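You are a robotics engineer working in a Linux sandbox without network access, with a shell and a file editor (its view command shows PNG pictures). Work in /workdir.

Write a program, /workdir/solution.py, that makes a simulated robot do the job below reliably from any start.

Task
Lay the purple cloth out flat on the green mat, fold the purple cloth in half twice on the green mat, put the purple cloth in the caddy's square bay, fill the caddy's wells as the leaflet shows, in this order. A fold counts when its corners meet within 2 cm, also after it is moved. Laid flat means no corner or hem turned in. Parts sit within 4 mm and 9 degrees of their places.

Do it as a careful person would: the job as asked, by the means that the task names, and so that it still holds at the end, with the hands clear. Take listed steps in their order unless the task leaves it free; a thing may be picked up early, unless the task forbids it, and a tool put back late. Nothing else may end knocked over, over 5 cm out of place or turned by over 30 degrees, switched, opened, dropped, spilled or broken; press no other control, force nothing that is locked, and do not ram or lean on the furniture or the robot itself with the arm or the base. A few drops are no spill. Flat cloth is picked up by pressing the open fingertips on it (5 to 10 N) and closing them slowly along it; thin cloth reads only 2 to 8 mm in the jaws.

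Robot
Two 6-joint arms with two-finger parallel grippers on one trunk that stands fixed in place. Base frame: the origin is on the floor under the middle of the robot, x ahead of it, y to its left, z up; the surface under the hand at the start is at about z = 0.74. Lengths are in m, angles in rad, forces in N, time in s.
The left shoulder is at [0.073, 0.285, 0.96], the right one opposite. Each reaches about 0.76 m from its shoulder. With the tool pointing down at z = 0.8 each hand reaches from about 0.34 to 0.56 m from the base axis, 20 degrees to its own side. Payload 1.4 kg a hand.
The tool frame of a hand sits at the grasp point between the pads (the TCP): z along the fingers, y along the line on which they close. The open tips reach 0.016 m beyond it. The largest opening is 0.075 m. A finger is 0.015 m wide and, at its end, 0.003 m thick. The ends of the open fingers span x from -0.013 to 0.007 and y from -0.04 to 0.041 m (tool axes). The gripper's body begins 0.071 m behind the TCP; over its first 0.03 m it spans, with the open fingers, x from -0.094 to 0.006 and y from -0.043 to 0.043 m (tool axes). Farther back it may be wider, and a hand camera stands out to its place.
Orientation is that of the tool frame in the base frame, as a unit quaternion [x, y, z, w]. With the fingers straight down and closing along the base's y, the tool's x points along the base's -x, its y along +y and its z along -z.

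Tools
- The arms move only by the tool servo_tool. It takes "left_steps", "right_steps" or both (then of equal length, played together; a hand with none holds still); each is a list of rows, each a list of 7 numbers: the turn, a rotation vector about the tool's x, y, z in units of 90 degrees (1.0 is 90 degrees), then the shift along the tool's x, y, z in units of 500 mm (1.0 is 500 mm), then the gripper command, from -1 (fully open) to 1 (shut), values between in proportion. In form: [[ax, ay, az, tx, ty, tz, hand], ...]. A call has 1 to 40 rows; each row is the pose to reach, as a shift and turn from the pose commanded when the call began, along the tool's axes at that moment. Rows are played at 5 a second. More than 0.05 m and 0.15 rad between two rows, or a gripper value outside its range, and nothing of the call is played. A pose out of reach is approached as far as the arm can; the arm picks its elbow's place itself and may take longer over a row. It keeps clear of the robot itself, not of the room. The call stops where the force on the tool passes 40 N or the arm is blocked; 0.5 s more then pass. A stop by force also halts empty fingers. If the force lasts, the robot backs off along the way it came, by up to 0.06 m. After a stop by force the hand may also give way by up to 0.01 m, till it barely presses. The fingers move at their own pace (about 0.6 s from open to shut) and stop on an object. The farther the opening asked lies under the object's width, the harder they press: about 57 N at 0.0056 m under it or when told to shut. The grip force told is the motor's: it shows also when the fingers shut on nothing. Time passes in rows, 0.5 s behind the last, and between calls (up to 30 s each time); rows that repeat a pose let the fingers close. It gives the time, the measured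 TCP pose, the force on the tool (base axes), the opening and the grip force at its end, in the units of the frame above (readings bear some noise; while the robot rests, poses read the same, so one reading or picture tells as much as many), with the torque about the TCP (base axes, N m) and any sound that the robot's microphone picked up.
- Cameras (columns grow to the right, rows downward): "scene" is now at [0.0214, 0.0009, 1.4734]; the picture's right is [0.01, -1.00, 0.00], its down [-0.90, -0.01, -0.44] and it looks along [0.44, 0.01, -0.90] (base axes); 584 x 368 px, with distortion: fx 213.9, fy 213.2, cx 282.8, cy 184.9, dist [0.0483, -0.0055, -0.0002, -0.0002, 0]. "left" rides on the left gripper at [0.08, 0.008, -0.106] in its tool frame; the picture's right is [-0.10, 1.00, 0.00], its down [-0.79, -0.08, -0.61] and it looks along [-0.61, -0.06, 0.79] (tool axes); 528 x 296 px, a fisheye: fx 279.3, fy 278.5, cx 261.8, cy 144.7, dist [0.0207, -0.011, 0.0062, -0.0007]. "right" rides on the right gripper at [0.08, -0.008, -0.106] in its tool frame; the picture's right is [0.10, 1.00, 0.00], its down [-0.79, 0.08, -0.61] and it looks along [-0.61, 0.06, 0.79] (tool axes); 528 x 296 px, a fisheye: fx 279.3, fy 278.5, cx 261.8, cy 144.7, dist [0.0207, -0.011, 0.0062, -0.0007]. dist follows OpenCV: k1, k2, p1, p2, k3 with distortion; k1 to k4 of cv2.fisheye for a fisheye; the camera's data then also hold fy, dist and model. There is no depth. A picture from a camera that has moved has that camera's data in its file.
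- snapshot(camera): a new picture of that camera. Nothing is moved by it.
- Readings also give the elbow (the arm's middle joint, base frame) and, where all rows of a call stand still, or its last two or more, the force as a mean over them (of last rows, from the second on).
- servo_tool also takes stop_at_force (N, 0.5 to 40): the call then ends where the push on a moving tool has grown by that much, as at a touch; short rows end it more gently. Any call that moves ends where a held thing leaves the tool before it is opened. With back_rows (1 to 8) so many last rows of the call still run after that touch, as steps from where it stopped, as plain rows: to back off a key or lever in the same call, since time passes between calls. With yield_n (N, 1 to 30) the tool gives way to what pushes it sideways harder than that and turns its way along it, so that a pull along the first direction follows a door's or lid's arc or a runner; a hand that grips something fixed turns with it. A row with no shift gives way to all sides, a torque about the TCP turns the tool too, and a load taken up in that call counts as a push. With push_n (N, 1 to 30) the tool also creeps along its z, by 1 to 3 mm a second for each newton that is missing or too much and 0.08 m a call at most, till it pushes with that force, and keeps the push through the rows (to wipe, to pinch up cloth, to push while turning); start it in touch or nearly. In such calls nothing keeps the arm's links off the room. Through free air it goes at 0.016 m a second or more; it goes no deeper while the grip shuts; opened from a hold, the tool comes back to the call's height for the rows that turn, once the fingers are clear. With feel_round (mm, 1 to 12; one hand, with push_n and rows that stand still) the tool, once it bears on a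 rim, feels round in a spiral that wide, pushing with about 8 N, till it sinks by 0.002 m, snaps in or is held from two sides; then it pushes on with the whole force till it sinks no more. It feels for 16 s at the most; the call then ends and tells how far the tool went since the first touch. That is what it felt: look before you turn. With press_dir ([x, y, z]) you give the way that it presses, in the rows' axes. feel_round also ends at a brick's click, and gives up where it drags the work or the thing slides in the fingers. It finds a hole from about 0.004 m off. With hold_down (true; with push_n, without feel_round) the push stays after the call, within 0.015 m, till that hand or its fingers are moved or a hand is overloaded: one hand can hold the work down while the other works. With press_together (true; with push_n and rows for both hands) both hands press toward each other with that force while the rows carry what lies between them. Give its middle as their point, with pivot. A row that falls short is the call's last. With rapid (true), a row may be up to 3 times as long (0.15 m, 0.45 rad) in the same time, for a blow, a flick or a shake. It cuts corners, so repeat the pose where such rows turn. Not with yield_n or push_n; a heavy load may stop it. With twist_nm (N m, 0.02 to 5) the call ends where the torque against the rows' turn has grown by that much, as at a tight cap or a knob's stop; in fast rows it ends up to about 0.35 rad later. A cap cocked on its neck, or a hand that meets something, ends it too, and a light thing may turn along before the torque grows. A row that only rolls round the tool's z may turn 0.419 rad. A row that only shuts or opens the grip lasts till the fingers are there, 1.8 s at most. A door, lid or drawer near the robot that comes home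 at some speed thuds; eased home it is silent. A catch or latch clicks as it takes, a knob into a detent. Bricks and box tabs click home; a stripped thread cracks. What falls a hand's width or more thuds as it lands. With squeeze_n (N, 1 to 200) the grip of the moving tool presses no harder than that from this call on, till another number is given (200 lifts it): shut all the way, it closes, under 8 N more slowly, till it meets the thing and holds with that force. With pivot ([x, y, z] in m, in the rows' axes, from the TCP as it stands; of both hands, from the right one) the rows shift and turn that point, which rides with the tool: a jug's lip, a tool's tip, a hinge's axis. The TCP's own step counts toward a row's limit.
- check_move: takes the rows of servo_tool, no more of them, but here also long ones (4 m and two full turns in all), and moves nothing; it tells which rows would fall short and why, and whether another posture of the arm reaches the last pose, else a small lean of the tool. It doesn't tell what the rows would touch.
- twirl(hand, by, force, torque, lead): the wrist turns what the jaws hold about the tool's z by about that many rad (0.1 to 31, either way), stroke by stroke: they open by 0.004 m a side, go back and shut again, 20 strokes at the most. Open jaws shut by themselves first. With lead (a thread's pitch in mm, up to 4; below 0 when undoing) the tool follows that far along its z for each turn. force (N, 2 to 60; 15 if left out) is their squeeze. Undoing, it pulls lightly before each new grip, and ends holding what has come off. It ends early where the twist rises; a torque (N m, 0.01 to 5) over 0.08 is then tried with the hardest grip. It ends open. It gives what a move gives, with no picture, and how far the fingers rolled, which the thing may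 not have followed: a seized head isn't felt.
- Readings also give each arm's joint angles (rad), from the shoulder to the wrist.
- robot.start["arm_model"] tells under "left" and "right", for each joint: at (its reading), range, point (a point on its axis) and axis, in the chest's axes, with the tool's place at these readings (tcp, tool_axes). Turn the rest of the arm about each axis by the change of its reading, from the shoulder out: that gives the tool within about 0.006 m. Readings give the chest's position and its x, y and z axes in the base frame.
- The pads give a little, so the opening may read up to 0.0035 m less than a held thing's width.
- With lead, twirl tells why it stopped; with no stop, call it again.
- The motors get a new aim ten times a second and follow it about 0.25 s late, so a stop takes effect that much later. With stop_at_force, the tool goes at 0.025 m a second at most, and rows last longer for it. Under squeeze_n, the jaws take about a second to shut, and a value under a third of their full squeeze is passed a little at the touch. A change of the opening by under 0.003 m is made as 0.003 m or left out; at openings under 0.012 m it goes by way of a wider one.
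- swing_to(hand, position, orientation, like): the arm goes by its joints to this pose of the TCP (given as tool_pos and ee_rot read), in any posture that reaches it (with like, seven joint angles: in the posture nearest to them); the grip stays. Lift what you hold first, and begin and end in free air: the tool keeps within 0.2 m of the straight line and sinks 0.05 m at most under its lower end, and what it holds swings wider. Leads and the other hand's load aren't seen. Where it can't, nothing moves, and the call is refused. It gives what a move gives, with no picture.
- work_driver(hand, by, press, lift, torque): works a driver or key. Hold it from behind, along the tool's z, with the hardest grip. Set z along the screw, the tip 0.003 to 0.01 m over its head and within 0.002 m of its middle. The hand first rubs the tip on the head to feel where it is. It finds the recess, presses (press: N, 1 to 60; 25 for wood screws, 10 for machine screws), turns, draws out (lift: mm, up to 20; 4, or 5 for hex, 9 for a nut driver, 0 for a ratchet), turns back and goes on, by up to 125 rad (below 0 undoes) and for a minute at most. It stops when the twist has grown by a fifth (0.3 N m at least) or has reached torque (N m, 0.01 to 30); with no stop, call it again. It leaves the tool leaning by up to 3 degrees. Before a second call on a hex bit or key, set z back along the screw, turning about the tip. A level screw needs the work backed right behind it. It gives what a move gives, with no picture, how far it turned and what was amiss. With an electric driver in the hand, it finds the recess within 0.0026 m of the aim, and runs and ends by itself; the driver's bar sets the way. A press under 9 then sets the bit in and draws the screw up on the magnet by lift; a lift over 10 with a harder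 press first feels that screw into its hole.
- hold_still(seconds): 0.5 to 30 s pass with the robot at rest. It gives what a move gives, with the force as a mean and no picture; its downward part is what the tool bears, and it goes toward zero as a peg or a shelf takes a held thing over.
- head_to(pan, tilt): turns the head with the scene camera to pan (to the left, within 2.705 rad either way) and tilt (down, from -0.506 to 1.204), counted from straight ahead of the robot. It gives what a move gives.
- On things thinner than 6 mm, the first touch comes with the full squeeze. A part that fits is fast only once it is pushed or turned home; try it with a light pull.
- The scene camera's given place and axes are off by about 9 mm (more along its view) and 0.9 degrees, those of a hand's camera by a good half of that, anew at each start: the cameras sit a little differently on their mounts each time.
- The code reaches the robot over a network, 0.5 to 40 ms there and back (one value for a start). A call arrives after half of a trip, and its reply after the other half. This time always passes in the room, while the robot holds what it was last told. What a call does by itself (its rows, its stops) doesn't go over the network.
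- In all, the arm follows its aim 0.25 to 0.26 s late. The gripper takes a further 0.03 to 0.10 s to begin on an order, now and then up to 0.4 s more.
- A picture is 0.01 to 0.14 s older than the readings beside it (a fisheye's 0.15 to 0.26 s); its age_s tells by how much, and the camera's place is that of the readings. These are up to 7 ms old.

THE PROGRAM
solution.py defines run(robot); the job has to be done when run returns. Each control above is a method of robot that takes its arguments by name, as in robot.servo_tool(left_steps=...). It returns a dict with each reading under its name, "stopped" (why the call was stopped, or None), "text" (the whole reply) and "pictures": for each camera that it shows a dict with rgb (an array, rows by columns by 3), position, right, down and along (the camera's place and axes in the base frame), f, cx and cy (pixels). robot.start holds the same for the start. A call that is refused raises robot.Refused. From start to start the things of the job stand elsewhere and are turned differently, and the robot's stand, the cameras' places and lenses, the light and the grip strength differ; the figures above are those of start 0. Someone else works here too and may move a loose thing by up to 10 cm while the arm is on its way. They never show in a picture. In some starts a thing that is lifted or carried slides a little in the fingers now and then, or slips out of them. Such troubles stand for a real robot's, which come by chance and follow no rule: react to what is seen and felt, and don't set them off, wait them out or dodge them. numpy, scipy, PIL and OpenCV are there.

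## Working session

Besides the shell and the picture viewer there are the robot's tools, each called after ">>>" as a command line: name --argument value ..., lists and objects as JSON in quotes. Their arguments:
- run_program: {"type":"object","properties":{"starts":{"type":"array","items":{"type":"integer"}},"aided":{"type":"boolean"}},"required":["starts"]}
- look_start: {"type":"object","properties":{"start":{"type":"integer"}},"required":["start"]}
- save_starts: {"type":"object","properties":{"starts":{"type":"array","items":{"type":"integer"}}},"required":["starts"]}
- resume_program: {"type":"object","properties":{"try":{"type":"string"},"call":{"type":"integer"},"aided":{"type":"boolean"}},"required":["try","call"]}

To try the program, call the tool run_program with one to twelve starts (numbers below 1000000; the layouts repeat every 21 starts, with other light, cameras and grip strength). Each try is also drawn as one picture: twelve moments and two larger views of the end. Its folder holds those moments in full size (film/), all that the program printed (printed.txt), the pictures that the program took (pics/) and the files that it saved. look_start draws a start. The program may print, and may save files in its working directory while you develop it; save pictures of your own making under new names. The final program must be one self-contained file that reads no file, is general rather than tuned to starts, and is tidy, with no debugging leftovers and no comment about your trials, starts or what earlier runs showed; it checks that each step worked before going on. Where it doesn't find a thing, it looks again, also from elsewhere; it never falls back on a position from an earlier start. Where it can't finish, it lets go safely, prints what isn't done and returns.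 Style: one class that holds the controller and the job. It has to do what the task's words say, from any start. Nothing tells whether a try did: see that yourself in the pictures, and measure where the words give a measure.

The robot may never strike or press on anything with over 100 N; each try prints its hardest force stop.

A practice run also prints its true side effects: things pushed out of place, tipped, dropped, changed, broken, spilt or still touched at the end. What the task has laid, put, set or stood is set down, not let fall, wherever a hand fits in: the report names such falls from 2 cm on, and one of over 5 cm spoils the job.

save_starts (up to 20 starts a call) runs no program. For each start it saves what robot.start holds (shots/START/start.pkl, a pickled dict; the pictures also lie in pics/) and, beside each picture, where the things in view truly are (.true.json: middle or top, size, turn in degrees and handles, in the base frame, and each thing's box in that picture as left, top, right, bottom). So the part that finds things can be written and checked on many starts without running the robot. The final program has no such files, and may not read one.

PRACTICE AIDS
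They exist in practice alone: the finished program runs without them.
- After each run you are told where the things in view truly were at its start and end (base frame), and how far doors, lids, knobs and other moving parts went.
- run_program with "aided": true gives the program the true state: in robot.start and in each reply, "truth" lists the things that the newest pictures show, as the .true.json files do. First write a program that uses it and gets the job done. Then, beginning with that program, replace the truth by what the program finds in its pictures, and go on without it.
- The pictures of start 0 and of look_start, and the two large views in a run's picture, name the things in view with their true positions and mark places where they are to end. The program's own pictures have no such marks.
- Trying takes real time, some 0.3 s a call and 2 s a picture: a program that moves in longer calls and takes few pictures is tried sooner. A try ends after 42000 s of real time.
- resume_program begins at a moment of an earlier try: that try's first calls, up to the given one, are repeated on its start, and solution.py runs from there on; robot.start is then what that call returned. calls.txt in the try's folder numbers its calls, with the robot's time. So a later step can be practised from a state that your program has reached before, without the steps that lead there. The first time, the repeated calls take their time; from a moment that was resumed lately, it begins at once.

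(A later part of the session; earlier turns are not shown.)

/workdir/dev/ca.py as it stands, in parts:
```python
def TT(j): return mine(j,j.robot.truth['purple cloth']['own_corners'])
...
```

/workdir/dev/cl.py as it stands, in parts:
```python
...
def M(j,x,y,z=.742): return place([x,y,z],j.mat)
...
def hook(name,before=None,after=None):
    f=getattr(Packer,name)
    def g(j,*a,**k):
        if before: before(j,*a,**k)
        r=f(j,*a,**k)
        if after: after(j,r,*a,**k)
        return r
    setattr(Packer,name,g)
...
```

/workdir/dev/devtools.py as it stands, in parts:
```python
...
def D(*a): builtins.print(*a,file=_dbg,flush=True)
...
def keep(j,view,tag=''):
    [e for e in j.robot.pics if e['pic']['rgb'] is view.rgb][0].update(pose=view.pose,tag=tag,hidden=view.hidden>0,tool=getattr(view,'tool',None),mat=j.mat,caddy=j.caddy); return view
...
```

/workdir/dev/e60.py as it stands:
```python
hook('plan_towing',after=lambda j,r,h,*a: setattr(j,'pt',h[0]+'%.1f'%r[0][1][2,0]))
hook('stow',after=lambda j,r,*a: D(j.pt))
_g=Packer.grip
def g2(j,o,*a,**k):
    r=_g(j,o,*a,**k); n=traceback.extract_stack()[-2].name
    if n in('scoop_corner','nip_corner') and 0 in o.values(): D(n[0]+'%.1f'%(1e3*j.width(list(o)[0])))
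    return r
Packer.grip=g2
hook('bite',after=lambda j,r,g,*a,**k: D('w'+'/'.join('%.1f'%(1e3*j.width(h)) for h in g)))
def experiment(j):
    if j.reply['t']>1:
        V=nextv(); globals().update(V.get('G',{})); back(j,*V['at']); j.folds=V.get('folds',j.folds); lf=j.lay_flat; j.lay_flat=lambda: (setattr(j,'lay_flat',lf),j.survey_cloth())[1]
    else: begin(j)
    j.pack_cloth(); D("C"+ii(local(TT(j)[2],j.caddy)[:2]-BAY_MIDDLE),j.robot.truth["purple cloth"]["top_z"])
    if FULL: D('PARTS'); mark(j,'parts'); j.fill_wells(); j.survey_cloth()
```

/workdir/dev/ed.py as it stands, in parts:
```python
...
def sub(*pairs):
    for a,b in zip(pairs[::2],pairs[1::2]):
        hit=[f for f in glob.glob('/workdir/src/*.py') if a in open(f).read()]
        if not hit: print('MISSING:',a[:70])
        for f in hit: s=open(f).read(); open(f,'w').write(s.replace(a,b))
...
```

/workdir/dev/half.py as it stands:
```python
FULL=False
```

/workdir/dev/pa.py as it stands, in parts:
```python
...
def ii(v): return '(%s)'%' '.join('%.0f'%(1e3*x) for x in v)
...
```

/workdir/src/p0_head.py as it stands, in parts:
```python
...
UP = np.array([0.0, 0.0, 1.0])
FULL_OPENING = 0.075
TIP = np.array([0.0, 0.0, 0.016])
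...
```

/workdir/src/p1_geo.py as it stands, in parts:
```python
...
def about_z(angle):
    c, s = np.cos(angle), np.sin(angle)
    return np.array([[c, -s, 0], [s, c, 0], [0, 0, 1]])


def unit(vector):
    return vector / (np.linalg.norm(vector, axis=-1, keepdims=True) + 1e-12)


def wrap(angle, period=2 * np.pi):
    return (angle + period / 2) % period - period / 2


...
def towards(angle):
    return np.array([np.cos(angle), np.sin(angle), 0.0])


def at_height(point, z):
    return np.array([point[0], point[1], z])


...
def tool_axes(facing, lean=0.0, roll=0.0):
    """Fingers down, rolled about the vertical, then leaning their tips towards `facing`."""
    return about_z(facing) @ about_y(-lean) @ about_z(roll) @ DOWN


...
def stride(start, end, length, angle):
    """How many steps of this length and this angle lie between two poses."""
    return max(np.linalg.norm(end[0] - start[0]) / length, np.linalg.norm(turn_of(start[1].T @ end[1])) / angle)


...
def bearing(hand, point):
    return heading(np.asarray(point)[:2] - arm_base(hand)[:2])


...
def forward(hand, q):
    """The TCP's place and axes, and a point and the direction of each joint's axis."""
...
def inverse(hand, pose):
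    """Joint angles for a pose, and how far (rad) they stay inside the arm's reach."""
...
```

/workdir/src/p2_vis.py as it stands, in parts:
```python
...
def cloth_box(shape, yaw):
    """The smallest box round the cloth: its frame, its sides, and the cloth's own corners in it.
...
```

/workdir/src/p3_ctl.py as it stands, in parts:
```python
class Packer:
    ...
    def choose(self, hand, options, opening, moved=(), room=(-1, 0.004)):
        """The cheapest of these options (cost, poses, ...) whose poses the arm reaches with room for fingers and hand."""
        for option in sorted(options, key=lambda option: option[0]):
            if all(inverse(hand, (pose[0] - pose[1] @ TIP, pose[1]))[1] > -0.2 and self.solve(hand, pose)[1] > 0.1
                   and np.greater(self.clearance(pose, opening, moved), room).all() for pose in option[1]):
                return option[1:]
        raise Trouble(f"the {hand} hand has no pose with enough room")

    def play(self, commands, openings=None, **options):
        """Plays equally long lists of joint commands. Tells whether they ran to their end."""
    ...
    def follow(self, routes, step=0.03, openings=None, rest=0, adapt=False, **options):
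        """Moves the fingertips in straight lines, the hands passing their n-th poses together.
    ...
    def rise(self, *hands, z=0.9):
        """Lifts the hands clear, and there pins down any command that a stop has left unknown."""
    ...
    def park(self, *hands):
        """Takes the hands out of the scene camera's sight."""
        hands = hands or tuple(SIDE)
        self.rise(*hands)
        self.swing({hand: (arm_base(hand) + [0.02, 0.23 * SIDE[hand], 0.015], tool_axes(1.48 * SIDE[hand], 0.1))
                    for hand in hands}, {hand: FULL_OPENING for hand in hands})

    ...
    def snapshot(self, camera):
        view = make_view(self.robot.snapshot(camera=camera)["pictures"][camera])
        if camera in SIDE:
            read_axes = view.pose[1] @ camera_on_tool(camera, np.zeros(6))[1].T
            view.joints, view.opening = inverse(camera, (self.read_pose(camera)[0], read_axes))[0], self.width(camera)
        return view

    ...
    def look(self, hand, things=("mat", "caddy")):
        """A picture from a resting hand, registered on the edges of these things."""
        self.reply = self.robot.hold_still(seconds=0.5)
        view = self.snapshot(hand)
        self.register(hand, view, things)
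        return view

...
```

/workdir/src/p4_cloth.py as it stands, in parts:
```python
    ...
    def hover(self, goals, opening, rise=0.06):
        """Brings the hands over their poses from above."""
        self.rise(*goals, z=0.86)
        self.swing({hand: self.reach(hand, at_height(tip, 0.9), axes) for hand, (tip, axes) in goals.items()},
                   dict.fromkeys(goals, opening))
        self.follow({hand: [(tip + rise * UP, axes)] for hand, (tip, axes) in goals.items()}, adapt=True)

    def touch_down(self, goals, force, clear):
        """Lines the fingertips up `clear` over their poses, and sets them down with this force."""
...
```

View /workdir/view/a.png

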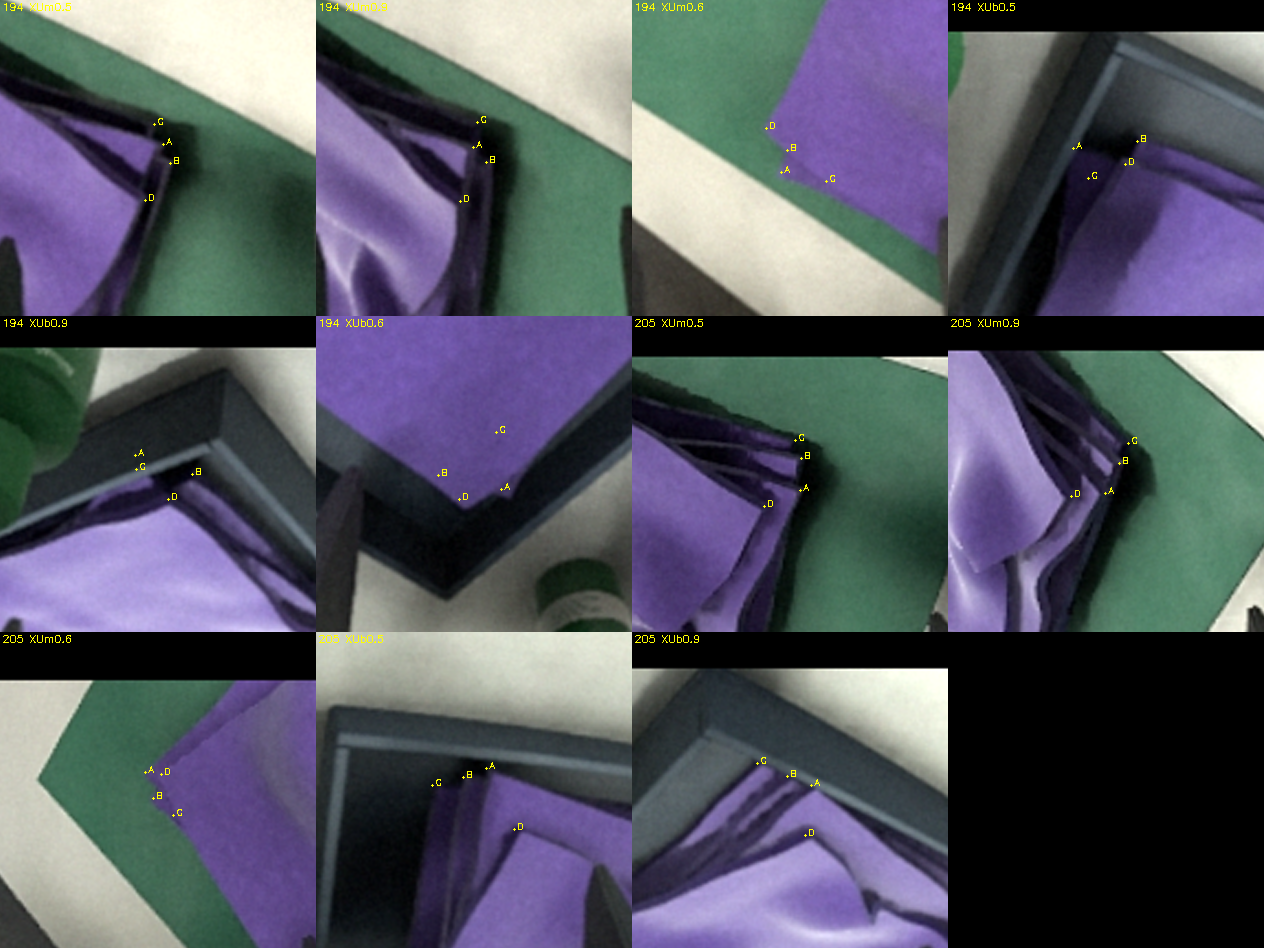

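```bash
cd /workdir; python3 - <<'P'
import glob,re
for r in (199,200,202,204):
  for d in sorted(glob.glob('runs/%d_*'%r)):
    t=open(d+'/dbg.txt').read()
    m=re.findall(r'A(\S+) B(\S+) D(\S+) M(\d+)',t)
    s=int(d.split('start')[1]); c=re.findall(r'^C(\S+ \S+)',t,re.M)
    if m: print(r,s,'L%d'%(s%21),' | '.join(' '.join(x) for x in (m if len(m)<4 else [m[0],m[-1]])),c, re.findall(r'^[lr]-?\d\.\d$',t,re.M))
P
```

```text
199 208 L19 26/22 4/14 16/18 34 | 24/11 9/10 3/7 26 ['(-66 79)'] ['r-0.5']
199 210 L0 41/12 1/5 3/-9 43 | 42/7 3/0 11/-15 43 ['(-75 81)'] ['r-0.3']
199 212 L2 52/29 0/8 8/13 60 | 32/26 -1/0 -2/4 42 ['(-75 63)'] ['r-0.3']
199 214 L4 52/35 5/8 3/11 63 | 27/29 2/2 5/7 40 ['(-75 69)'] ['r-0.6']
199 215 L5 29/27 0/15 7/20 40 | 21/22 1/18 7/13 30 ['(-70 65)'] ['r-0.4']
199 219 L9 52/13 11/2 11/3 54 | 49/22 10/1 6/-1 54 ['(-85 66)'] ['r-0.6']
199 220 L10 24/20 3/10 11/12 31 | 9/13 7/7 -8/3 20 ['(-57 80)'] ['r-0.5']
199 221 L11 38/30 5/14 8/22 48 | 22/20 3/14 15/14 30 ['(-81 75)'] ['r-0.5']
199 223 L13 62/17 5/13 -27/-106 152 [] []
199 225 L15 37/21 0/7 9/0 43 | 19/7 1/-4 3/-15 27 ['(-84 72)'] ['r-0.6']
199 226 L16 19/26 6/-1 6/0 32 | 10/12 1/-11 -11/-18 37 ['(-41 90)'] ['r-0.3']
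199 227 L17 38/26 4/10 18/10 46 | 11/27 2/13 12/15 29 ['(-87 58)'] ['r-0.7']
202 231 L0 3/11 9/-2 69/-78 111 | -6/15 4/0 -1/-4 20 ['(-90 55)'] ['r-0.3']
202 232 L1 0/5 4/7 5/-1 8 | -9/-6 3/7 -3/-10 18 ['(-77 72)'] ['r-0.1']
202 233 L2 3/8 0/7 7/10 12 | 0/5 3/13 12/6 13 ['(-72 62)'] ['r-0.3']
202 235 L4 -10/10 8/16 -3/11 19 | -11/18 10/20 -2/13 22 ['(-74 59)'] ['r-0.7']
202 238 L7 -6/11 4/6 2/7 13 | -12/15 3/4 -4/5 19 ['(-71 69)'] ['r-0.4']
202 240 L9 2/15 2/6 -13/-4 24 | -8/11 0/0 -19/-16 29 ['(-77 76)'] ['r-0.5']
202 242 L11 4/15 1/8 -1/8 16 | -3/18 3/13 -3/9 18 ['(-71 59)'] ['r-0.5']
202 244 L13 0/9 4/1 2/-1 10 | 9/12 8/0 20/-6 21 ['(-57 72)'] ['r-0.4']
202 246 L15 -1/7 7/9 4/6 11 | -1/5 4/3 0/-7 12 ['(-87 61)'] ['r-0.6']
202 247 L16 -5/18 7/17 8/21 22 | -7/20 8/19 11/17 21 ['(-64 68)'] ['r-0.3']
202 249 L18 4/7 1/-2 7/-3 10 | 2/9 1/-2 14/-6 19 ['(-74 71)'] ['r-0.2']
202 251 L20 12/12 0/5 -9/-125 139 [] []
204 223 L13 -12/-2 3/5 5/-10 19 | -10/2 3/2 5/-13 21 ['(-50 86)'] ['r-0.4']
204 231 L0 4/7 2/-3 2/-4 11 | 12/14 7/0 20/-3 20 ['(-65 74)'] ['r-0.3']
204 251 L20 5/7 0/3 -11/-9 23 | -2/5 2/2 -19/-12 25 ['(-56 81)'] ['r-0.5']
204 253 L1 5/5 4/1 2/-7 12 | 5/7 6/2 12/-11 19 ['(-67 77)'] ['r-0.2']
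204 255 L3 5/13 3/10 3/11 14 | -4/-2 6/11 -2/-3 16 ['(-86 61)'] ['r-0.5']
204 258 L6 -1/14 -2/1 -6/-6 21 | 7/13 1/1 3/-6 19 ['(-67 73)'] ['r-0.2']
204 260 L8 9/14 5/9 7/5 17 | 0/17 5/14 -9/1 19 ['(-69 70)'] ['r-0.5']
204 262 L10 4/10 -3/8 16/10 19 | 5/2 1/8 16/0 17 ['(-73 72)'] ['r-0.5']
204 264 L12 4/18 2/8 0/7 18 | 1/18 5/6 2/6 18 ['(-74 62)'] ['r-0.2']
204 266 L14 5/16 2/11 1/15 17 | -2/15 3/13 0/15 15 ['(-77 55)'] ['r-0.5']
204 268 L16 -5/7 6/10 -2/1 12 | -9/-3 8/9 -11/-13 29 ['(-63 68)'] ['r-0.3']
204 271 L19 -4/12 5/13 14/9 18 | -15/1 6/7 -4/2 22 ['(-62 82)'] ['r-0.5']
```

```bash
cd /workdir; sed -n 55,128p src/p1_geo.py; sed -n 217,230p src/p1_geo.py; cat dev/e65.py dev/ed.py; head -12 dev/pa.py; cat runs/197_*/dbg.txt runs/198_*/dbg.txt | grep "F[0-9]"
```

```text
def hem_frame(corners):
    """The frame at the middle of a hem, with y from its right to its left corner."""
    return np.r_[(corners["left"] + corners["right"])[:2] / 2, heading(corners["left"] - corners["right"]) - np.pi / 2]


def hem_spot(hand, offset, facing):
    """The spot that lies at `offset` from a hem's corner, as seen from the hem's middle (x into the cloth)."""
    x, y, _ = offset @ about_z(facing)
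    return np.array([x, y + SIDE[hand] * CLOTH_SIDE / 2, 0])


def towing_track(start, trailing, end, oversteer):
    """Stations (x, y, heading of the tail) for towing the folded cloth down the y axis so that it arrives straight."""
    head, track = at_height(start, 0), []
    tail = head + TOWED_LENGTH * towards(trailing)
    for y in np.linspace(start[1], end[1], 16)[1:]:
        most = 0.8 * abs(head[1] - y)
        head = np.array([np.clip(end[0] - oversteer * (tail[0] - end[0]), head[0] - most, head[0] + most), y, 0])
        tail = head + TOWED_LENGTH * unit(tail - head)
        track.append((head[0], y, heading(tail - head)))
    return track


def tool_axes(facing, lean=0.0, roll=0.0):
    """Fingers down, rolled about the vertical, then leaning their tips towards `facing`."""
    return about_z(facing) @ about_y(-lean) @ about_z(roll) @ DOWN


def jaw_axes(closing, tilt=0.0, lean=0.0, flipped=False):
    """Fingers down and closing along the heading `closing`, their tips tilted that way and leaning across it."""
    return about_z(closing - np.pi / 2) @ about_x(tilt) @ about_y(-lean) @ about_z(np.pi * flipped) @ DOWN


def holding_pose(foot, height, facing, lean):
    """The fingertips' pose with the pads round an upright part, this high over its foot."""
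    axes = tool_axes(facing, lean)
    return foot + height * UP + axes @ [0.003, 0, 0.01], axes


def between(start, end, share):
    return (start[0] + share * (end[0] - start[0]),
            start[1] @ turn(share * turn_of(start[1].T @ end[1])))


def stride(start, end, length, angle):
    """How many steps of this length and this angle lie between two poses."""
    return max(np.linalg.norm(end[0] - start[0]) / length, np.linalg.norm(turn_of(start[1].T @ end[1])) / angle)


def gap_to_robot(pose):
    """How far the hand, with its TCP at this pose, stays from the robot's shoulders and their plate."""
    balls = pose[0] + HAND_BALLS[:, :3] @ pose[1].T
    shoulders = np.sqrt((balls[:, 0] - 0.06) ** 2 + (np.abs(balls[:, 1]) - 0.3) ** 2 + np.maximum(balls[:, 2] - 0.96, 0) ** 2) - 0.052
    return (np.minimum(gap_to_box(balls, *SHOULDER_PLATE), shoulders) - HAND_BALLS[:, 3]).min()


def arm_base(hand):
    return np.array([0.06, 0.3 * SIDE[hand], 0.96])


def bearing(hand, point):
    return heading(np.asarray(point)[:2] - arm_base(hand)[:2])


def distance(hand, point):
    return np.linalg.norm(np.asarray(point)[:2] - arm_base(hand)[:2])


def better_flipped(hand, *stations):
    """Whether the hand rolls less over these (point, closing heading) pairs when it is turned half round."""
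    rolls = np.unwrap([(closing - np.pi / 2, -bearing(hand, point)) for point, closing in stations], axis=0).sum(1)
    return abs(wrap((rolls.min() + rolls.max()) / 2)) > np.pi / 2



@lru_cache(maxsize=64)
def hand_points(opening):
    """Points on the fingers, and on the rest of the hand with its camera, counted from the fingertips."""
    finger = outline(np.r_[FINGER, [[-0.06, 0.015, -0.06]]], 0.005)[0] + [0, opening / 2, 0]
    body = [outline([[x, -0.048, z], [x, 0.048, z], [back, 0.048, z], [back, -0.048, z]], 0.012)[0]
            for x, back, z in ((0.008, -0.094, -0.069), (-0.025, -0.06, -0.069), (0.01, -0.094, -0.1),
                               (0.01, -0.09, -0.135), (0, -0.085, -0.17), (0, -0.085, -0.21))]
    eye, lens = camera_on_tool("right", np.zeros(6))
    body += [outline([[-0.024, -0.022, z], [0.024, -0.022, z], [0.024, 0.022, z], [-0.024, 0.022, z]], 0.01)[0] @ lens.T + eye
             for z in (0.0, -0.015, -0.03)]
    return np.r_[finger, finger * [1, -1, 1]] - TIP, np.concatenate(body) - TIP


def step(j,t):
    j.snapshot('scene'); T=TT(j); T=T-T[2]
    if t: d=np.round(1e3*(T-j.T9)@about_z(j.mat[2])).astype(int); D(t,*['%d/%d'%tuple(d[i,:2]) for i in(0,1,3)])
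    j.T9=T
hook('bite',before=lambda j,*a: j.folds==2 and step(j,''),after=lambda j,*a: j.folds==2 and step(j,'b'))
hook('slip_out',before=lambda j,h,o: o==STOW_OPENING and step(j,'t'))
import glob
def sub(*pairs):
    for a,b in zip(pairs[::2],pairs[1::2]):
        hit=[f for f in glob.glob('/workdir/src/*.py') if a in open(f).read()]
        if not hit: print('MISSING:',a[:70])
        for f in hit: s=open(f).read(); open(f,'w').write(s.replace(a,b))
def cut(a,z,b):
    hit=[f for f in glob.glob('/workdir/src/*.py') if a in open(f).read()]
    assert len(hit)==1,(a,hit); s=open(hit[0]).read(); i=s.index(a); k=s.index(z,i+1) if z else len(s)
    open(hit[0],'w').write(s[:i]+b+s[k:])
import re
def swap(name,new):
    for p in glob.glob('/workdir/src/*.py'):
        s=open(p).read(); m=re.search(r'^    def %s\(.*?(?=\n    def |\n    @|\n    # ----|\Z)'%name,s,re.S|re.M)
        if m: open(p,'w').write(s[:m.start()]+new+s[m.end()+(0 if new else 1):]); return
    print('MISSING',name)
def TP(j,p): 
    t=j.robot.truth[p.name]; return at_height(mine(j,t['centre']),t['foot_top_z'][0]),t['tilt']
def TC(j):
    c=j.robot.truth["caddy's square bay"]
    if not hasattr(j,'c0'): j.c0=c['yaw']
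    f=np.r_[mine(j,c['top'])[:2],j.mat[2]+np.radians(c['yaw']-j.c0)]; return np.r_[place([0,-.061,0],f)[:2],f[2]]
def TW(j,p): return place(at_height(WELLS[p.well],WELL_Z),TC(j))
def ii(v): return '(%s)'%' '.join('%.0f'%(1e3*x) for x in v)
hook('spot_part',after=lambda j,r,p,*a: D('\n#'+p.name[:5],'' if r else 'NOTFOUND'))
hook('measure_caddy',after=lambda j,r: D('cad'+ii(j.caddy-TC(j))))
hook('grasp_part',after=lambda j,r,p,t,a,*x: D('l%.1f h%.0f'%(np.arccos(-a[2,2]),1e3*(j.pose('right')[0][2]-.74))))
def _lu(j,r,p,g): D('n1()')
(30 -30) F4/6 z757 (11 3 4) A6/-5 B0/0 C0/0 D4/-5
(30 -30) F6/5 z757 (2 11 1) A0/4 B3/4 C2/4 D0/13
(30 -30) F6/2 z757 (-12 -0 -0) A0/-3 B-1/0 C0/0 D-5/-6
(30 -30) F5/4 z757 (-0 -9 -1) A0/-3 B1/0 C0/0 D1/-1
(12 -12) F5/2 z755 (2 13 3) A0/8 B1/2 C0/1 D1/11
(12 -12) F4/6 z755 (11 2 3) A0/0 B0/-1 C0/0 D0/0
(12 -12) F5/3 z754 (0 -10 1) A0/1 B0/-2 C0/0 D-1/-6
(12 -12) F6/5 z754 (-6 1 -0) A-2/1 B-1/0 C-1/0 D-1/0
(30 -30) F4/6 z761 (-2 -2 -2) A0/-2 B0/0 C1/0 D0/0
(30 -30) F5/4 z760 (4 11 -3) A2/8 B1/4 C0/1 D-2/13
(30 -30) F5/4 z761 (-9 0 -3) A-5/0 B-5/0 C0/0 D-8/5
(30 -30) F4/5 z761 (-0 -11 1) A-3/-3 B-1/-3 C0/0 D-1/-8
(12 -12) F7/5 z759 (1 12 -1) A1/3 B1/4 C0/0 D-2/10
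(12 -12) F5/7 z759 (-6 3 3) A0/0 B0/0 C1/0 D-1/-1
(12 -12) F8/5 z759 (-1 -11 3) A-1/-2 B0/-2 C-1/0 D-2/-4
(12 -12) F6/4 z759 (-17 3 -7) A0/2 B0/0 C4/0 D-18/1
```

```bash
cd /workdir; cat > dev/t100.py <<'P'
import glob,re,sys,numpy as np
np.set_printoptions(precision=1,suppress=True)
for r in sys.argv[1:]:
  I=[];F=[]
  for d in sorted(glob.glob('/workdir/runs/%s_*'%r)):
    t=open(d+'/dbg.txt').read()
    m=re.findall(r'^@\d+ (?:ODD.*? )?A(\S+)/(\S+) B(\S+)/(\S+) D(\S+)/(\S+) M(\d+)',t,re.M)
    if len(m)==2: m=np.array(m,int); I.append(m[1]-m[0]); F.append(m)
  if I:
    I=np.array(I); F=np.array(F); print(r,len(I),'inc mean',I.mean(0),'sd',I.std(0),'| mat',F[:,0].mean(0),F[:,0].std(0))
P
python3 dev/t100.py 156 159 167 168 171 173 174 181 182 199 202 204 205; grep -n "heights = " runs/1{56,59,67,68,71,73,74,81,82}_*/solution.py 2>/dev/null | awk -F/ '!s[substr($2,1,3)]++' | cut -c1-200; ls runs/204_start223
```

```text
159 3 inc mean [ -6.  -12.   -1.  -14.3  -8.7 -19.   11. ] sd [ 7.5 12.7  3.3 12.7  5.4  7.1  7. ] | mat [-5.7  8.  -1.   3.7  1.7  4.3 12.3] [6.  1.6 2.8 3.3 2.9 6.8 3.4]
173 11 inc mean [-1.7  0.1 -1.2 -2.2 -4.6 -9.2  6.1] sd [6.4 8.7 1.4 2.4 5.8 5.8 6.2] | mat [ 9.2 10.4  5.7  2.4  2.7  1.7 18.5] [9.1 8.1 3.  4.4 4.6 7.8 9.3]
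174 11 inc mean [-3.1  1.3 -0.7 -4.3 -9.  -1.5 -5.9] sd [ 4.9  6.9  2.3  3.4 22.9 22.1 28.2] | mat [ 0.4  8.1  1.8  6.8 10.3  1.3 25. ] [10.3  5.4  2.7  6.9 22.  22.9 27.8]
181 12 inc mean [-6.  -1.7 -2.6 -3.2 -6.8 -5.8  0.3] sd [4.2 4.1 2.  3.1 4.3 3.6 3.3] | mat [-3.8 11.   5.  11.2  2.8 11.4 20.2] [8.5 6.4 4.6 5.4 3.7 8.4 6.8]
182 11 inc mean [ -6.5  -8.3  -1.   -3.4  -8.3 -13.2   3.4] sd [6.9 6.7 2.7 5.1 8.7 8.4 7.5] | mat [ 4.3 10.7  2.3  4.5  7.   4.1 20.4] [ 6.4  5.3  3.2 10.9  6.1 10.2 10. ]
199 11 inc mean [-12.9  -5.9  -0.1  -3.8  -5.4  -7.8 -10.5] sd [9.  6.4 2.9 4.6 8.6 5.8 8.6] | mat [37.1 23.7  3.5  8.4  9.1  9.1 44.9] [11.2  6.7  3.2  4.8  4.5  9.2 10.3]
202 11 inc mean [-3.6  0.5  0.   0.4 -5.6  2.3 -4. ] sd [ 5.2  4.9  2.6  3.8 21.6 23.1 27.8] | mat [-0.5 10.5  4.3  6.6  7.9 -2.2 23.3] [ 4.4  3.8  3.   5.9 20.1 25.  28.2]
204 12 inc mean [-2.6 -2.7  2.2 -0.1 -1.5 -4.9  3.2] sd [ 6.2  6.5  1.5  2.8 10.1  5.   5.3] | mat [ 1.6 10.1  2.2  6.3  2.6  1.8 16.8] [5.7 5.3 2.6 4.7 7.2 8.4 3.6]
runs/156_start100/solution.py:923:        heights = {hand: np.inf for hand in hands}
runs/159_start105/solution.py:923:        heights = {hand: np.inf for hand in hands}
runs/167_start128/solution.py:923:        heights = {hand: np.inf for hand in hands}
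runs/168_start117/solution.py:923:        heights = {hand: np.inf for hand in hands}
runs/171_start117/solution.py:923:        heights = {hand: np.inf for hand in hands}
runs/173_start150/solution.py:925:        heights = {hand: np.inf for hand in hands}
runs/174_start152/solution.py:925:        heights = {hand: np.inf for hand in hands}
runs/181_start162/solution.py:929:        heights = {hand: np.inf for hand in hands}
runs/182_start189/solution.py:929:        heights = {hand: np.inf for hand in hands}
calls.txt
dbg.txt
film
film.png
lag.npy
log.pkl
pics
printed.txt
solution.py
state_105.pkl
state_152.pkl
state_184.pkl
state_42.pkl
state_75.pkl
state_end.pkl
trace.pkl
```

```bash
cd /workdir; for r in 173 174 181 182 199 202 204; do f=$(ls -d runs/${r}_* | head -1)/solution.py; echo -n "$r "; grep -o "(-0.055, -0.025.*" $f | head -1; done; diff <(sed -n '/def plan_towing/,/def looks_folded/p' runs/181_start162/solution.py) <(sed -n '/def plan_towing/,/def looks_folded/p' src/p4_cloth.py) | cut -c1-170;  grep -h "^ST[OA]" runs/181_start162/solution.py; for r in 181 182; do for d in runs/${r}_*; do echo -n "$(( ${d#*start} % 21 )):"; grep "^[bt] " $d/dbg.txt | tr '\n' ' '; echo -n "| "; done; echo; done
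```

```text
173 (-0.055, -0.025, 0.04, 0.14, 0.26), (0.77, 0.786, 0.8, 0.8, 0.772)
174 (-0.055, -0.025, 0.04, 0.14, 0.26), (0.77, 0.786, 0.8, 0.8, 0.772)
181 (-0.055, -0.025, 0.04, 0.14, 0.26), (0.77, 0.786, 0.8, 0.8, 0.772)
182 (-0.055, -0.025, 0.04, 0.14, 0.26), (0.77, 0.786, 0.8, 0.8, 0.772)
199 (-0.055, -0.025, 0.02, 0.11, 0.25), (0.77, 0.82, 0.858, 0.86, 0.772)
202 (-0.055, -0.025, 0.02, 0.11, 0.25), (0.77, 0.82, 0.858, 0.86, 0.772)
204 (-0.055, -0.025, 0.02, 0.11, 0.25), (0.77, 0.82, 0.858, 0.86, 0.772)
8c8
<             heights = (-0.055, -0.025, 0.04, 0.14, 0.26), (0.77, 0.786, 0.8, 0.8, 0.772)
---
>             heights = (-0.055, -0.025, 0.02, 0.11, 0.25), (0.77, 0.82, 0.858, 0.86, 0.772)
STACK_BITE, STACK_TILT, STOW_OPENING = 0.027, 0.15, 0.046
STOW_ASIDE = -0.01
15:b -1/3 1/1 -3/2 t -9/-1 -2/-4 -11/-3 | 16:b -1/0 0/0 -1/-3 t 3/5 -1/-7 0/-6 | 19:b 0/0 0/0 -6/-4 t -5/-2 0/-10 -1/-1 | 1:b -1/0 -1/0 -3/-3 t -4/-10 -4/-6 0/-10 | 2:b 0/0 0/-1 -3/-3 t -6/-1 -2/-3 -2/-5 | 3:b -1/1 0/2 -2/0 t -11/-3 -5/-2 -10/-9 | 4:b -1/0 0/0 -3/-2 t -3/5 -2/-5 -2/0 | 5:b -1/-1 -1/1 -4/-5 t -1/-3 -3/-4 -4/-6 | 6:b -1/0 0/0 -3/-3 t -5/0 -3/0 2/-1 | 7:b 0/0 1/1 1/-2 t -14/-8 -7/-3 -13/-5 | 8:b 0/0 0/0 -2/0 t -6/-1 -1/-1 -3/-2 | 12:b 0/0 0/0 -4/-4 t -3/-3 0/-2 -1/-2 | 
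0:b -1/-1 0/1 -7/-5 t 4/-5 -2/4 2/0 | 2:b -1/-1 0/0 -2/-2 t -9/-6 -3/-4 -10/-5 | 4:b 0/0 0/0 -1/-2 t -5/-5 -2/-3 -2/-11 | 5:b -6/-8 -1/0 -7/-9 t -15/-16 -1/0 -22/-18 | 9:b -3/-2 1/1 -5/-4 t -1/-8 -2/-3 2/-7 | 10:b -1/0 0/1 -2/-1 t -6/4 -4/-1 -3/2 | 11:b -1/-2 0/-1 -5/-5 t 0/3 2/1 7/-2 | 13:b 0/-1 0/0 -2/-4 t 3/-7 3/-8 5/-8 | 15:b -1/1 0/0 -2/-1 t -12/-13 -5/-14 -10/-20 | 16:b -3/-3 0/0 -8/-5 t 1/-11 1/-6 2/-19 | 17:b -1/0 0/0 -4/-3 t -13/-9 3/1 -15/-15 | 19:| 
```

```bash
cd /workdir; cat > dev/e80.py <<'P'
def peer(j,h,c,az,slant,away):
    eye,lens=j.mount[h]; opts=[]
    for extra,sw,lean in product((0,.025,.05,.08),(0,.25,-.25,.5,-.5),np.arange(-.8,.71,.1)):
        sight=np.sin(slant)*towards(az)-np.cos(slant)*UP; b=bearing(h,c)
        ax=tool_axes(b,lean,wrap(az+sw-b)); off=np.arccos(ax@unit(lens@[0,-.1,1])@sight)
        if off<.35: opts.append((off+8*extra,[(c-(away+extra)*sight-ax@(eye-TIP),ax)]))
    return j.choose(h,[o for o in opts if o[1][0][0][2]>.8],FULL_OPENING,room=(.015,.015))[0][0]
def views(j,h,f,tag):
    j.snapshot('scene'); j.robot.pics.pop(); c=TT(j).mean(0)
    for i,(daz,slant) in enumerate(((0,.9),(0,.62),(0,.35))):
        try: pose=peer(j,h,c,f-np.pi/4+daz,slant,.21)
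        except Trouble: D('nov%d'%i); continue
        if np.linalg.norm(j.pose(h)[0]-pose[0])>.15 or stride(j.pose(h),pose,1,.6)>1: j.hover({h:pose},FULL_OPENING,0)
        else: j.follow({h:[(at_height(pose[0],max(pose[0][2],.85)),pose[1]),pose] if i==0 else [pose]},openings={h:FULL_OPENING},adapt=True)
        keep(j,j.look(h),'XU%s%d'%(tag,i))
def stroke(j,h,f,spot,v):
    b=bearing(h,spot); OP=.022
    opts=[(abs(lean)+abs(sw)+3*abs(ax[2,1]),[(spot,ax),(spot+v,ax)]) for sw,lean in product(np.arange(-1.5,1.6,.15),np.arange(-.8,.71,.05)) for ax in [tool_axes(b,lean,wrap(f-np.pi/4+sw-b))]]
    pose=j.choose(h,opts,OP)[0][0]
    j.follow({h:[(at_height(pose[0],.81),pose[1])]},openings={h:OP},adapt=True); j.touch_down({h:pose},5.,.02); F=j.reply[h+'_force'][2]; q=j.pose(h)[0]
    for k in range(5):
        rest=(q+v-j.pose(h)[0])*[1,1,0]; pt,ax,_=forward(h,j.command[h])
        if np.linalg.norm(rest)<.002: break
        j.play({h:[inverse(h,(pt+rest*s,ax))[0] for s in(.33,.66,1)]})
    q2=j.pose(h)[0]; F2=j.reply[h+'_force'][2]; j.rise(h,z=.81)
    return 'F%.0f/%.0f z%.0f'%(F,F2,1e3*q[2])+ii((q2-q)@about_z(f))
def align(j,h,f,tag):
    for n in range(3):
        views(j,h,f,tag+str(n)); T0=TT(j); P=(T0@about_z(f))[:,:2]; G=np.array([.5,.25,0,1])[:,None]
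        d=min(product(np.arange(-.02,.021,.001),repeat=2),key=lambda d: cdist(P+G*d,P+G*d).max()+.15*np.hypot(*d))
        if n==2 or np.hypot(*d)<.004 or cdist(P,P).max()>.05: break
        try: s=stroke(j,h,f,at_height(T0[3]+about_z(f)@[.022,-.022,0],.752+.004*(h=='right')),about_z(f)@[*d,0])
        except Trouble: D('nostroke'); break
        j.snapshot('scene'); j.robot.pics.pop(); T=TT(j)
        D('S'+ii(d)+s,*['%d/%d'%tuple(np.round(1e3*x[:2])) for x in (T-T0)@about_z(f)],'M%.0f'%(1e3*cdist(T[:,:2],T[:,:2]).max()))
    j.park(h)
hook('stow',before=lambda j,s: align(j,'left',cloth_box(s,j.mat[2])[0][2],'m'),after=lambda j,r,s: j.pt[0]=='r' and align(j,'right',j.caddy[2],'b'))
P
python3 - <<'P'
import sys; sys.path.insert(0,'dev')
from ed import *
sub("(-0.055, -0.025, 0.02, 0.11, 0.25), (0.77, 0.82, 0.858, 0.86, 0.772)","(-0.055, -0.025, 0.03, 0.13, 0.255), (0.77, 0.8, 0.822, 0.825, 0.772)")
P
./mk.sh dev/cl.py dev/pa.py dev/ca.py dev/half.py dev/e60.py dev/e65.py dev/e80.py
```

```text
NO ATTR pt 2188
NO ATTR pt 2244
```

>>> run_program --starts '[294,295,296,297,299,301,303,307,309,310,311,313]' --aided true

```text
start 294: the program ran to its end; ended at 393 s after 278 calls; force stops 0; side effects: none; picture: runs/206_start294/film.png
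truly, at the start (base frame, m): purple cloth middle [0.394, -0.103, 0.749], its own corners [[0.497, -0.137, 0.762], [0.211, -0.103, 0.766], [0.267, -0.099, 0.748], [0.549, -0.03, 0.743]], 43% lying open; green mat top [0.376, 0.191, 0.741], turned -77.0 degrees; caddy's square bay top [0.517, -0.268, 0.745], turned -77.0 degrees; wax tin middle [0.315, -0.39, 0.76], turned 96.0 degrees; chrome paste tin middle [0.383, -0.455, 0.76], turned -109.0 degrees; alloy polish bottle middle [0.378, -0.337, 0.782], turned -143.0 degrees; touch-up paint bottle middle [0.245, -0.412, 0.77], turned -130.0 degrees; visor spray bottle middle [0.303, -0.475, 0.785], turned 6.0 degrees; saddle soap bottle middle [0.279, -0.33, 0.78], turned 141.0 degrees; spoke brush middle [0.24, -0.201, 0.777], turned -31.0 degrees; caddy middle [0.531, -0.327, 0.755], turned -77.0 degrees
truly, at the end (base frame, m):

start 295: the program ran to its end; ended at 318 s after 195 calls; force stops 0; side effects: none; picture: runs/206_start295/film.png
truly, at the start (base frame, m): purple cloth middle [0.424, -0.208, 0.749], its own corners [[0.522, -0.254, 0.762], [0.242, -0.185, 0.766], [0.299, -0.187, 0.748], [0.587, -0.154, 0.743]], 43% lying open; green mat top [0.443, 0.086, 0.741], turned -84.0 degrees; caddy's square bay top [0.526, -0.386, 0.745], turned -84.0 degrees; wax tin middle [0.265, -0.42, 0.76], turned 27.0 degrees; chrome paste tin middle [0.364, -0.424, 0.76], turned 151.0 degrees; alloy polish bottle middle [0.278, -0.541, 0.782], turned 158.0 degrees; touch-up paint bottle middle [0.348, -0.5, 0.77], turned -160.0 degrees; visor spray bottle middle [0.312, -0.651, 0.785], turned 32.0 degrees; saddle soap bottle middle [0.374, -0.335, 0.78], turned 28.0 degrees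; spoke brush middle [0.405, -0.608, 0.777], turned 71.0 degrees; caddy middle [0.532, -0.446, 0.755], turned -84.0 degrees
truly, at the end (base frame, m):

start 296: the program ran to its end; ended at 348 s after 232 calls; force stops 0; side effects: none; picture: runs/206_start296/film.png
truly, at the start (base frame, m): purple cloth middle [0.501, 0.01, 0.749], its own corners [[0.594, -0.045, 0.762], [0.322, 0.05, 0.766], [0.378, 0.042, 0.748], [0.668, 0.048, 0.743]], 43% lying open; green mat top [0.548, 0.301, 0.741], turned -89.0 degrees; caddy's square bay top [0.585, -0.177, 0.745], turned -89.0 degrees; wax tin middle [0.412, -0.128, 0.76], turned -57.0 degrees; chrome paste tin middle [0.372, -0.392, 0.76], turned -126.0 degrees; alloy polish bottle middle [0.427, -0.319, 0.782], turned -61.0 degrees; touch-up paint bottle middle [0.361, -0.295, 0.77], turned 110.0 degrees; visor spray bottle middle [0.364, -0.221, 0.785], turned -42.0 degrees; saddle soap bottle middle [0.31, -0.083, 0.78], turned 64.0 degrees; spoke brush middle [0.422, -0.212, 0.777], turned 42.0 degrees
truly, at the end (base frame, m):

start 297: the program ran to its end; ended at 387 s after 261 calls; force stops 0; side effects: none; picture: runs/206_start297/film.png
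truly, at the start (base frame, m): purple cloth middle [0.547, 0.027, 0.749], its own corners [[0.631, -0.041, 0.762], [0.375, 0.091, 0.766], [0.43, 0.075, 0.748], [0.718, 0.041, 0.743]], 43% lying open; green mat top [0.633, 0.309, 0.741], turned -97.0 degrees; caddy's square bay top [0.605, -0.17, 0.745], turned -97.0 degrees; wax tin middle [0.457, -0.186, 0.76], turned -97.0 degrees; chrome paste tin middle [0.376, -0.358, 0.76], turned -109.0 degrees; alloy polish bottle middle [0.419, -0.284, 0.782], turned -168.0 degrees; touch-up paint bottle middle [0.451, -0.083, 0.77], turned -45.0 degrees; visor spray bottle middle [0.367, -0.117, 0.785], turned 2.0 degrees; saddle soap bottle middle [0.354, -0.186, 0.78], turned 33.0 degrees; spoke brush middle [0.329, -0.271, 0.777], turned 82.0 degrees; caddy middle [0.598, -0.231, 0.755], turned -97.0 degrees
truly, at the end (base frame, m):

start 299: the program ran to its end; ended at 381 s after 252 calls; force stops 0; side effects: none; picture: runs/206_start299/film.png
truly, at the start (base frame, m): purple cloth middle [0.496, 0.03, 0.749], its own corners [[0.598, -0.005, 0.762], [0.313, 0.033, 0.766], [0.369, 0.036, 0.748], [0.652, 0.101, 0.743]], 43% lying open; green mat top [0.483, 0.324, 0.741], turned -77.0 degrees; caddy's square bay top [0.616, -0.136, 0.745], turned -77.0 degrees; wax tin middle [0.434, -0.325, 0.76], turned 78.0 degrees; chrome paste tin middle [0.519, -0.397, 0.76], turned 119.0 degrees; alloy polish bottle middle [0.332, -0.085, 0.782], turned -128.0 degrees; touch-up paint bottle middle [0.457, -0.171, 0.77], turned 120.0 degrees; visor spray bottle middle [0.402, -0.161, 0.785], turned -155.0 degrees; saddle soap bottle middle [0.453, -0.089, 0.78], turned -150.0 degrees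; spoke brush middle [0.43, -0.229, 0.777], turned -91.0 degrees
truly, at the end (base frame, m):

start 301: the program ran to its end; ended at 435 s after 314 calls; force stops 0; side effects: none; picture: runs/206_start301/film.png
truly, at the start (base frame, m): purple cloth middle [0.459, 0.081, 0.749], its own corners [[0.562, 0.047, 0.762], [0.276, 0.081, 0.766], [0.332, 0.086, 0.748], [0.614, 0.154, 0.743]], 43% lying open; green mat top [0.442, 0.375, 0.741], turned -77.0 degrees; caddy's square bay top [0.582, -0.084, 0.745], turned -77.0 degrees; wax tin middle [0.43, -0.119, 0.76], turned -78.0 degrees; chrome paste tin middle [0.496, -0.331, 0.76], turned -81.0 degrees; alloy polish bottle middle [0.392, -0.057, 0.782], turned 8.0 degrees; touch-up paint bottle middle [0.318, -0.111, 0.77], turned 51.0 degrees; visor spray bottle middle [0.422, -0.281, 0.785], turned -30.0 degrees; saddle soap bottle middle [0.37, -0.153, 0.78], turned 107.0 degrees; spoke brush middle [0.39, -0.361, 0.777], turned -106.0 degrees
truly, at the end (base frame, m):

start 303: the program ran to its end; ended at 467 s after 326 calls; force stops 0; side effects: none; picture: runs/206_start303/film.png
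truly, at the start (base frame, m): purple cloth middle [0.444, 0.077, 0.749], its own corners [[0.552, 0.077, 0.762], [0.27, 0.02, 0.766], [0.322, 0.042, 0.748], [0.568, 0.195, 0.743]], 43% lying open; green mat top [0.335, 0.351, 0.741], turned -58.0 degrees; caddy's square bay top [0.612, -0.041, 0.745], turned -58.0 degrees; wax tin middle [0.456, -0.142, 0.76], turned 160.0 degrees; chrome paste tin middle [0.543, -0.28, 0.76], turned -63.0 degrees; alloy polish bottle middle [0.486, -0.214, 0.782], turned 154.0 degrees; touch-up paint bottle middle [0.546, -0.206, 0.77], turned -146.0 degrees; visor spray bottle middle [0.487, -0.337, 0.785], turned -43.0 degrees; saddle soap bottle middle [0.374, -0.101, 0.78], turned -163.0 degrees; spoke brush middle [0.415, -0.217, 0.777], turned 168.0 degrees
truly, at the end (base frame, m):

start 307: the program ran to its end; ended at 401 s after 285 calls; force stops 0; side effects: none; picture: runs/206_start307/film.png
truly, at the start (base frame, m): purple cloth middle [0.466, -0.227, 0.749], its own corners [[0.565, -0.271, 0.762], [0.284, -0.21, 0.766], [0.341, -0.21, 0.748], [0.628, -0.17, 0.744]], 42% lying open; green mat top [0.499, 0.062, 0.741], turned -82.0 degrees; caddy's square bay top [0.593, -0.408, 0.745], turned -82.0 degrees; wax tin middle [0.367, -0.499, 0.76], turned 136.0 degrees; chrome paste tin middle [0.439, -0.627, 0.76], turned 69.0 degrees; alloy polish bottle middle [0.345, -0.366, 0.782], turned -81.0 degrees; touch-up paint bottle middle [0.451, -0.516, 0.77], turned -21.0 degrees; visor spray bottle middle [0.41, -0.563, 0.785], turned -87.0 degrees; saddle soap bottle middle [0.43, -0.404, 0.78], turned 171.0 degrees; spoke brush middle [0.334, -0.569, 0.777], turned 102.0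 degrees
truly, at the end (base frame, m):

start 309: the program ran to its end; ended at 394 s after 266 calls; force stops 0; side effects: none; picture: runs/206_start309/film.png
truly, at the start (base frame, m): purple cloth middle [0.52, 0.054, 0.749], its own corners [[0.604, -0.013, 0.762], [0.348, 0.118, 0.766], [0.402, 0.103, 0.748], [0.69, 0.069, 0.743]], 43% lying open; green mat top [0.606, 0.336, 0.741], turned -97.0 degrees; caddy's square bay top [0.577, -0.143, 0.745], turned -97.0 degrees; wax tin middle [0.334, -0.17, 0.76], turned -175.0 degrees; chrome paste tin middle [0.393, -0.343, 0.76], turned -31.0 degrees; alloy polish bottle middle [0.401, -0.262, 0.782], turned 119.0 degrees; touch-up paint bottle middle [0.326, -0.303, 0.77], turned -99.0 degrees; visor spray bottle middle [0.313, -0.243, 0.785], turned 140.0 degrees; saddle soap bottle middle [0.358, -0.074, 0.78], turned 42.0 degrees; spoke brush middle [0.417, -0.145, 0.777], turned -44.0 degrees; caddy middle [0.57, -0.203, 0.755], turned -97.0 degrees
truly, at the end (base frame, m):

start 310: the program ran to its end; ended at 391 s after 273 calls; force stops 0; side effects: none; picture: runs/206_start310/film.png
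truly, at the start (base frame, m): purple cloth middle [0.491, -0.181, 0.749], its own corners [[0.589, -0.226, 0.762], [0.309, -0.16, 0.766], [0.366, -0.162, 0.748], [0.654, -0.126, 0.743]], 43% lying open; green mat top [0.507, 0.113, 0.741], turned -83.0 degrees; caddy's square bay top [0.595, -0.358, 0.745], turned -83.0 degrees; wax tin middle [0.443, -0.524, 0.76], turned 32.0 degrees; chrome paste tin middle [0.367, -0.46, 0.76], turned -83.0 degrees; alloy polish bottle middle [0.317, -0.226, 0.782], turned -176.0 degrees; touch-up paint bottle middle [0.448, -0.423, 0.77], turned -144.0 degrees; visor spray bottle middle [0.449, -0.604, 0.785], turned -143.0 degrees; saddle soap bottle middle [0.365, -0.396, 0.78], turned 143.0 degrees; spoke brush middle [0.441, -0.335, 0.777], turned 30.0 degrees; caddy middle [0.602, -0.419, 0.755], turned -83.0 degrees
truly, at the end (base frame, m):

start 311: the program ran to its end; ended at 401 s after 274 calls; force stops 0; side effects: none; picture: runs/206_start311/film.png
truly, at the start (base frame, m): purple cloth middle [0.489, 0.094, 0.749], its own corners [[0.573, 0.027, 0.762], [0.317, 0.157, 0.766], [0.371, 0.142, 0.748], [0.659, 0.109, 0.743]], 43% lying open; green mat top [0.574, 0.376, 0.741], turned -97.0 degrees; caddy's square bay top [0.547, -0.103, 0.745], turned -97.0 degrees; wax tin middle [0.394, -0.046, 0.76], turned 115.0 degrees; chrome paste tin middle [0.305, -0.214, 0.76], turned 105.0 degrees; alloy polish bottle middle [0.362, -0.145, 0.782], turned 16.0 degrees; touch-up paint bottle middle [0.297, -0.124, 0.77], turned 53.0 degrees; visor spray bottle middle [0.376, -0.301, 0.785], turned -156.0 degrees; saddle soap bottle middle [0.306, -0.041, 0.78], turned -69.0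 degrees; spoke brush middle [0.387, -0.239, 0.777], turned -69.0 degrees; caddy middle [0.54, -0.163, 0.755], turned -97.0 degrees
truly, at the end (base frame, m):

start 313: the program ran to its end; ended at 420 s after 290 calls; force stops 0; side effects: none; picture: runs/206_start313/film.png
truly, at the start (base frame, m): purple cloth middle [0.477, 0.059, 0.749], its own corners [[0.584, 0.065, 0.762], [0.306, -0.009, 0.766], [0.357, 0.016, 0.748], [0.594, 0.184, 0.743]], 43% lying open; green mat top [0.352, 0.326, 0.741], turned -55.0 degrees; caddy's square bay top [0.651, -0.049, 0.745], turned -55.0 degrees; wax tin middle [0.549, -0.165, 0.76], turned -64.0 degrees; chrome paste tin middle [0.569, -0.356, 0.76], turned 127.0 degrees; alloy polish bottle middle [0.506, -0.255, 0.782], turned -2.0 degrees; touch-up paint bottle middle [0.423, -0.13, 0.77], turned 67.0 degrees; visor spray bottle middle [0.578, -0.227, 0.785], turned 84.0 degrees; saddle soap bottle middle [0.474, -0.201, 0.78], turned 53.0 degrees; spoke brush middle [0.474, -0.079, 0.777], turned 132.0 degrees
truly, at the end (base frame, m):
```

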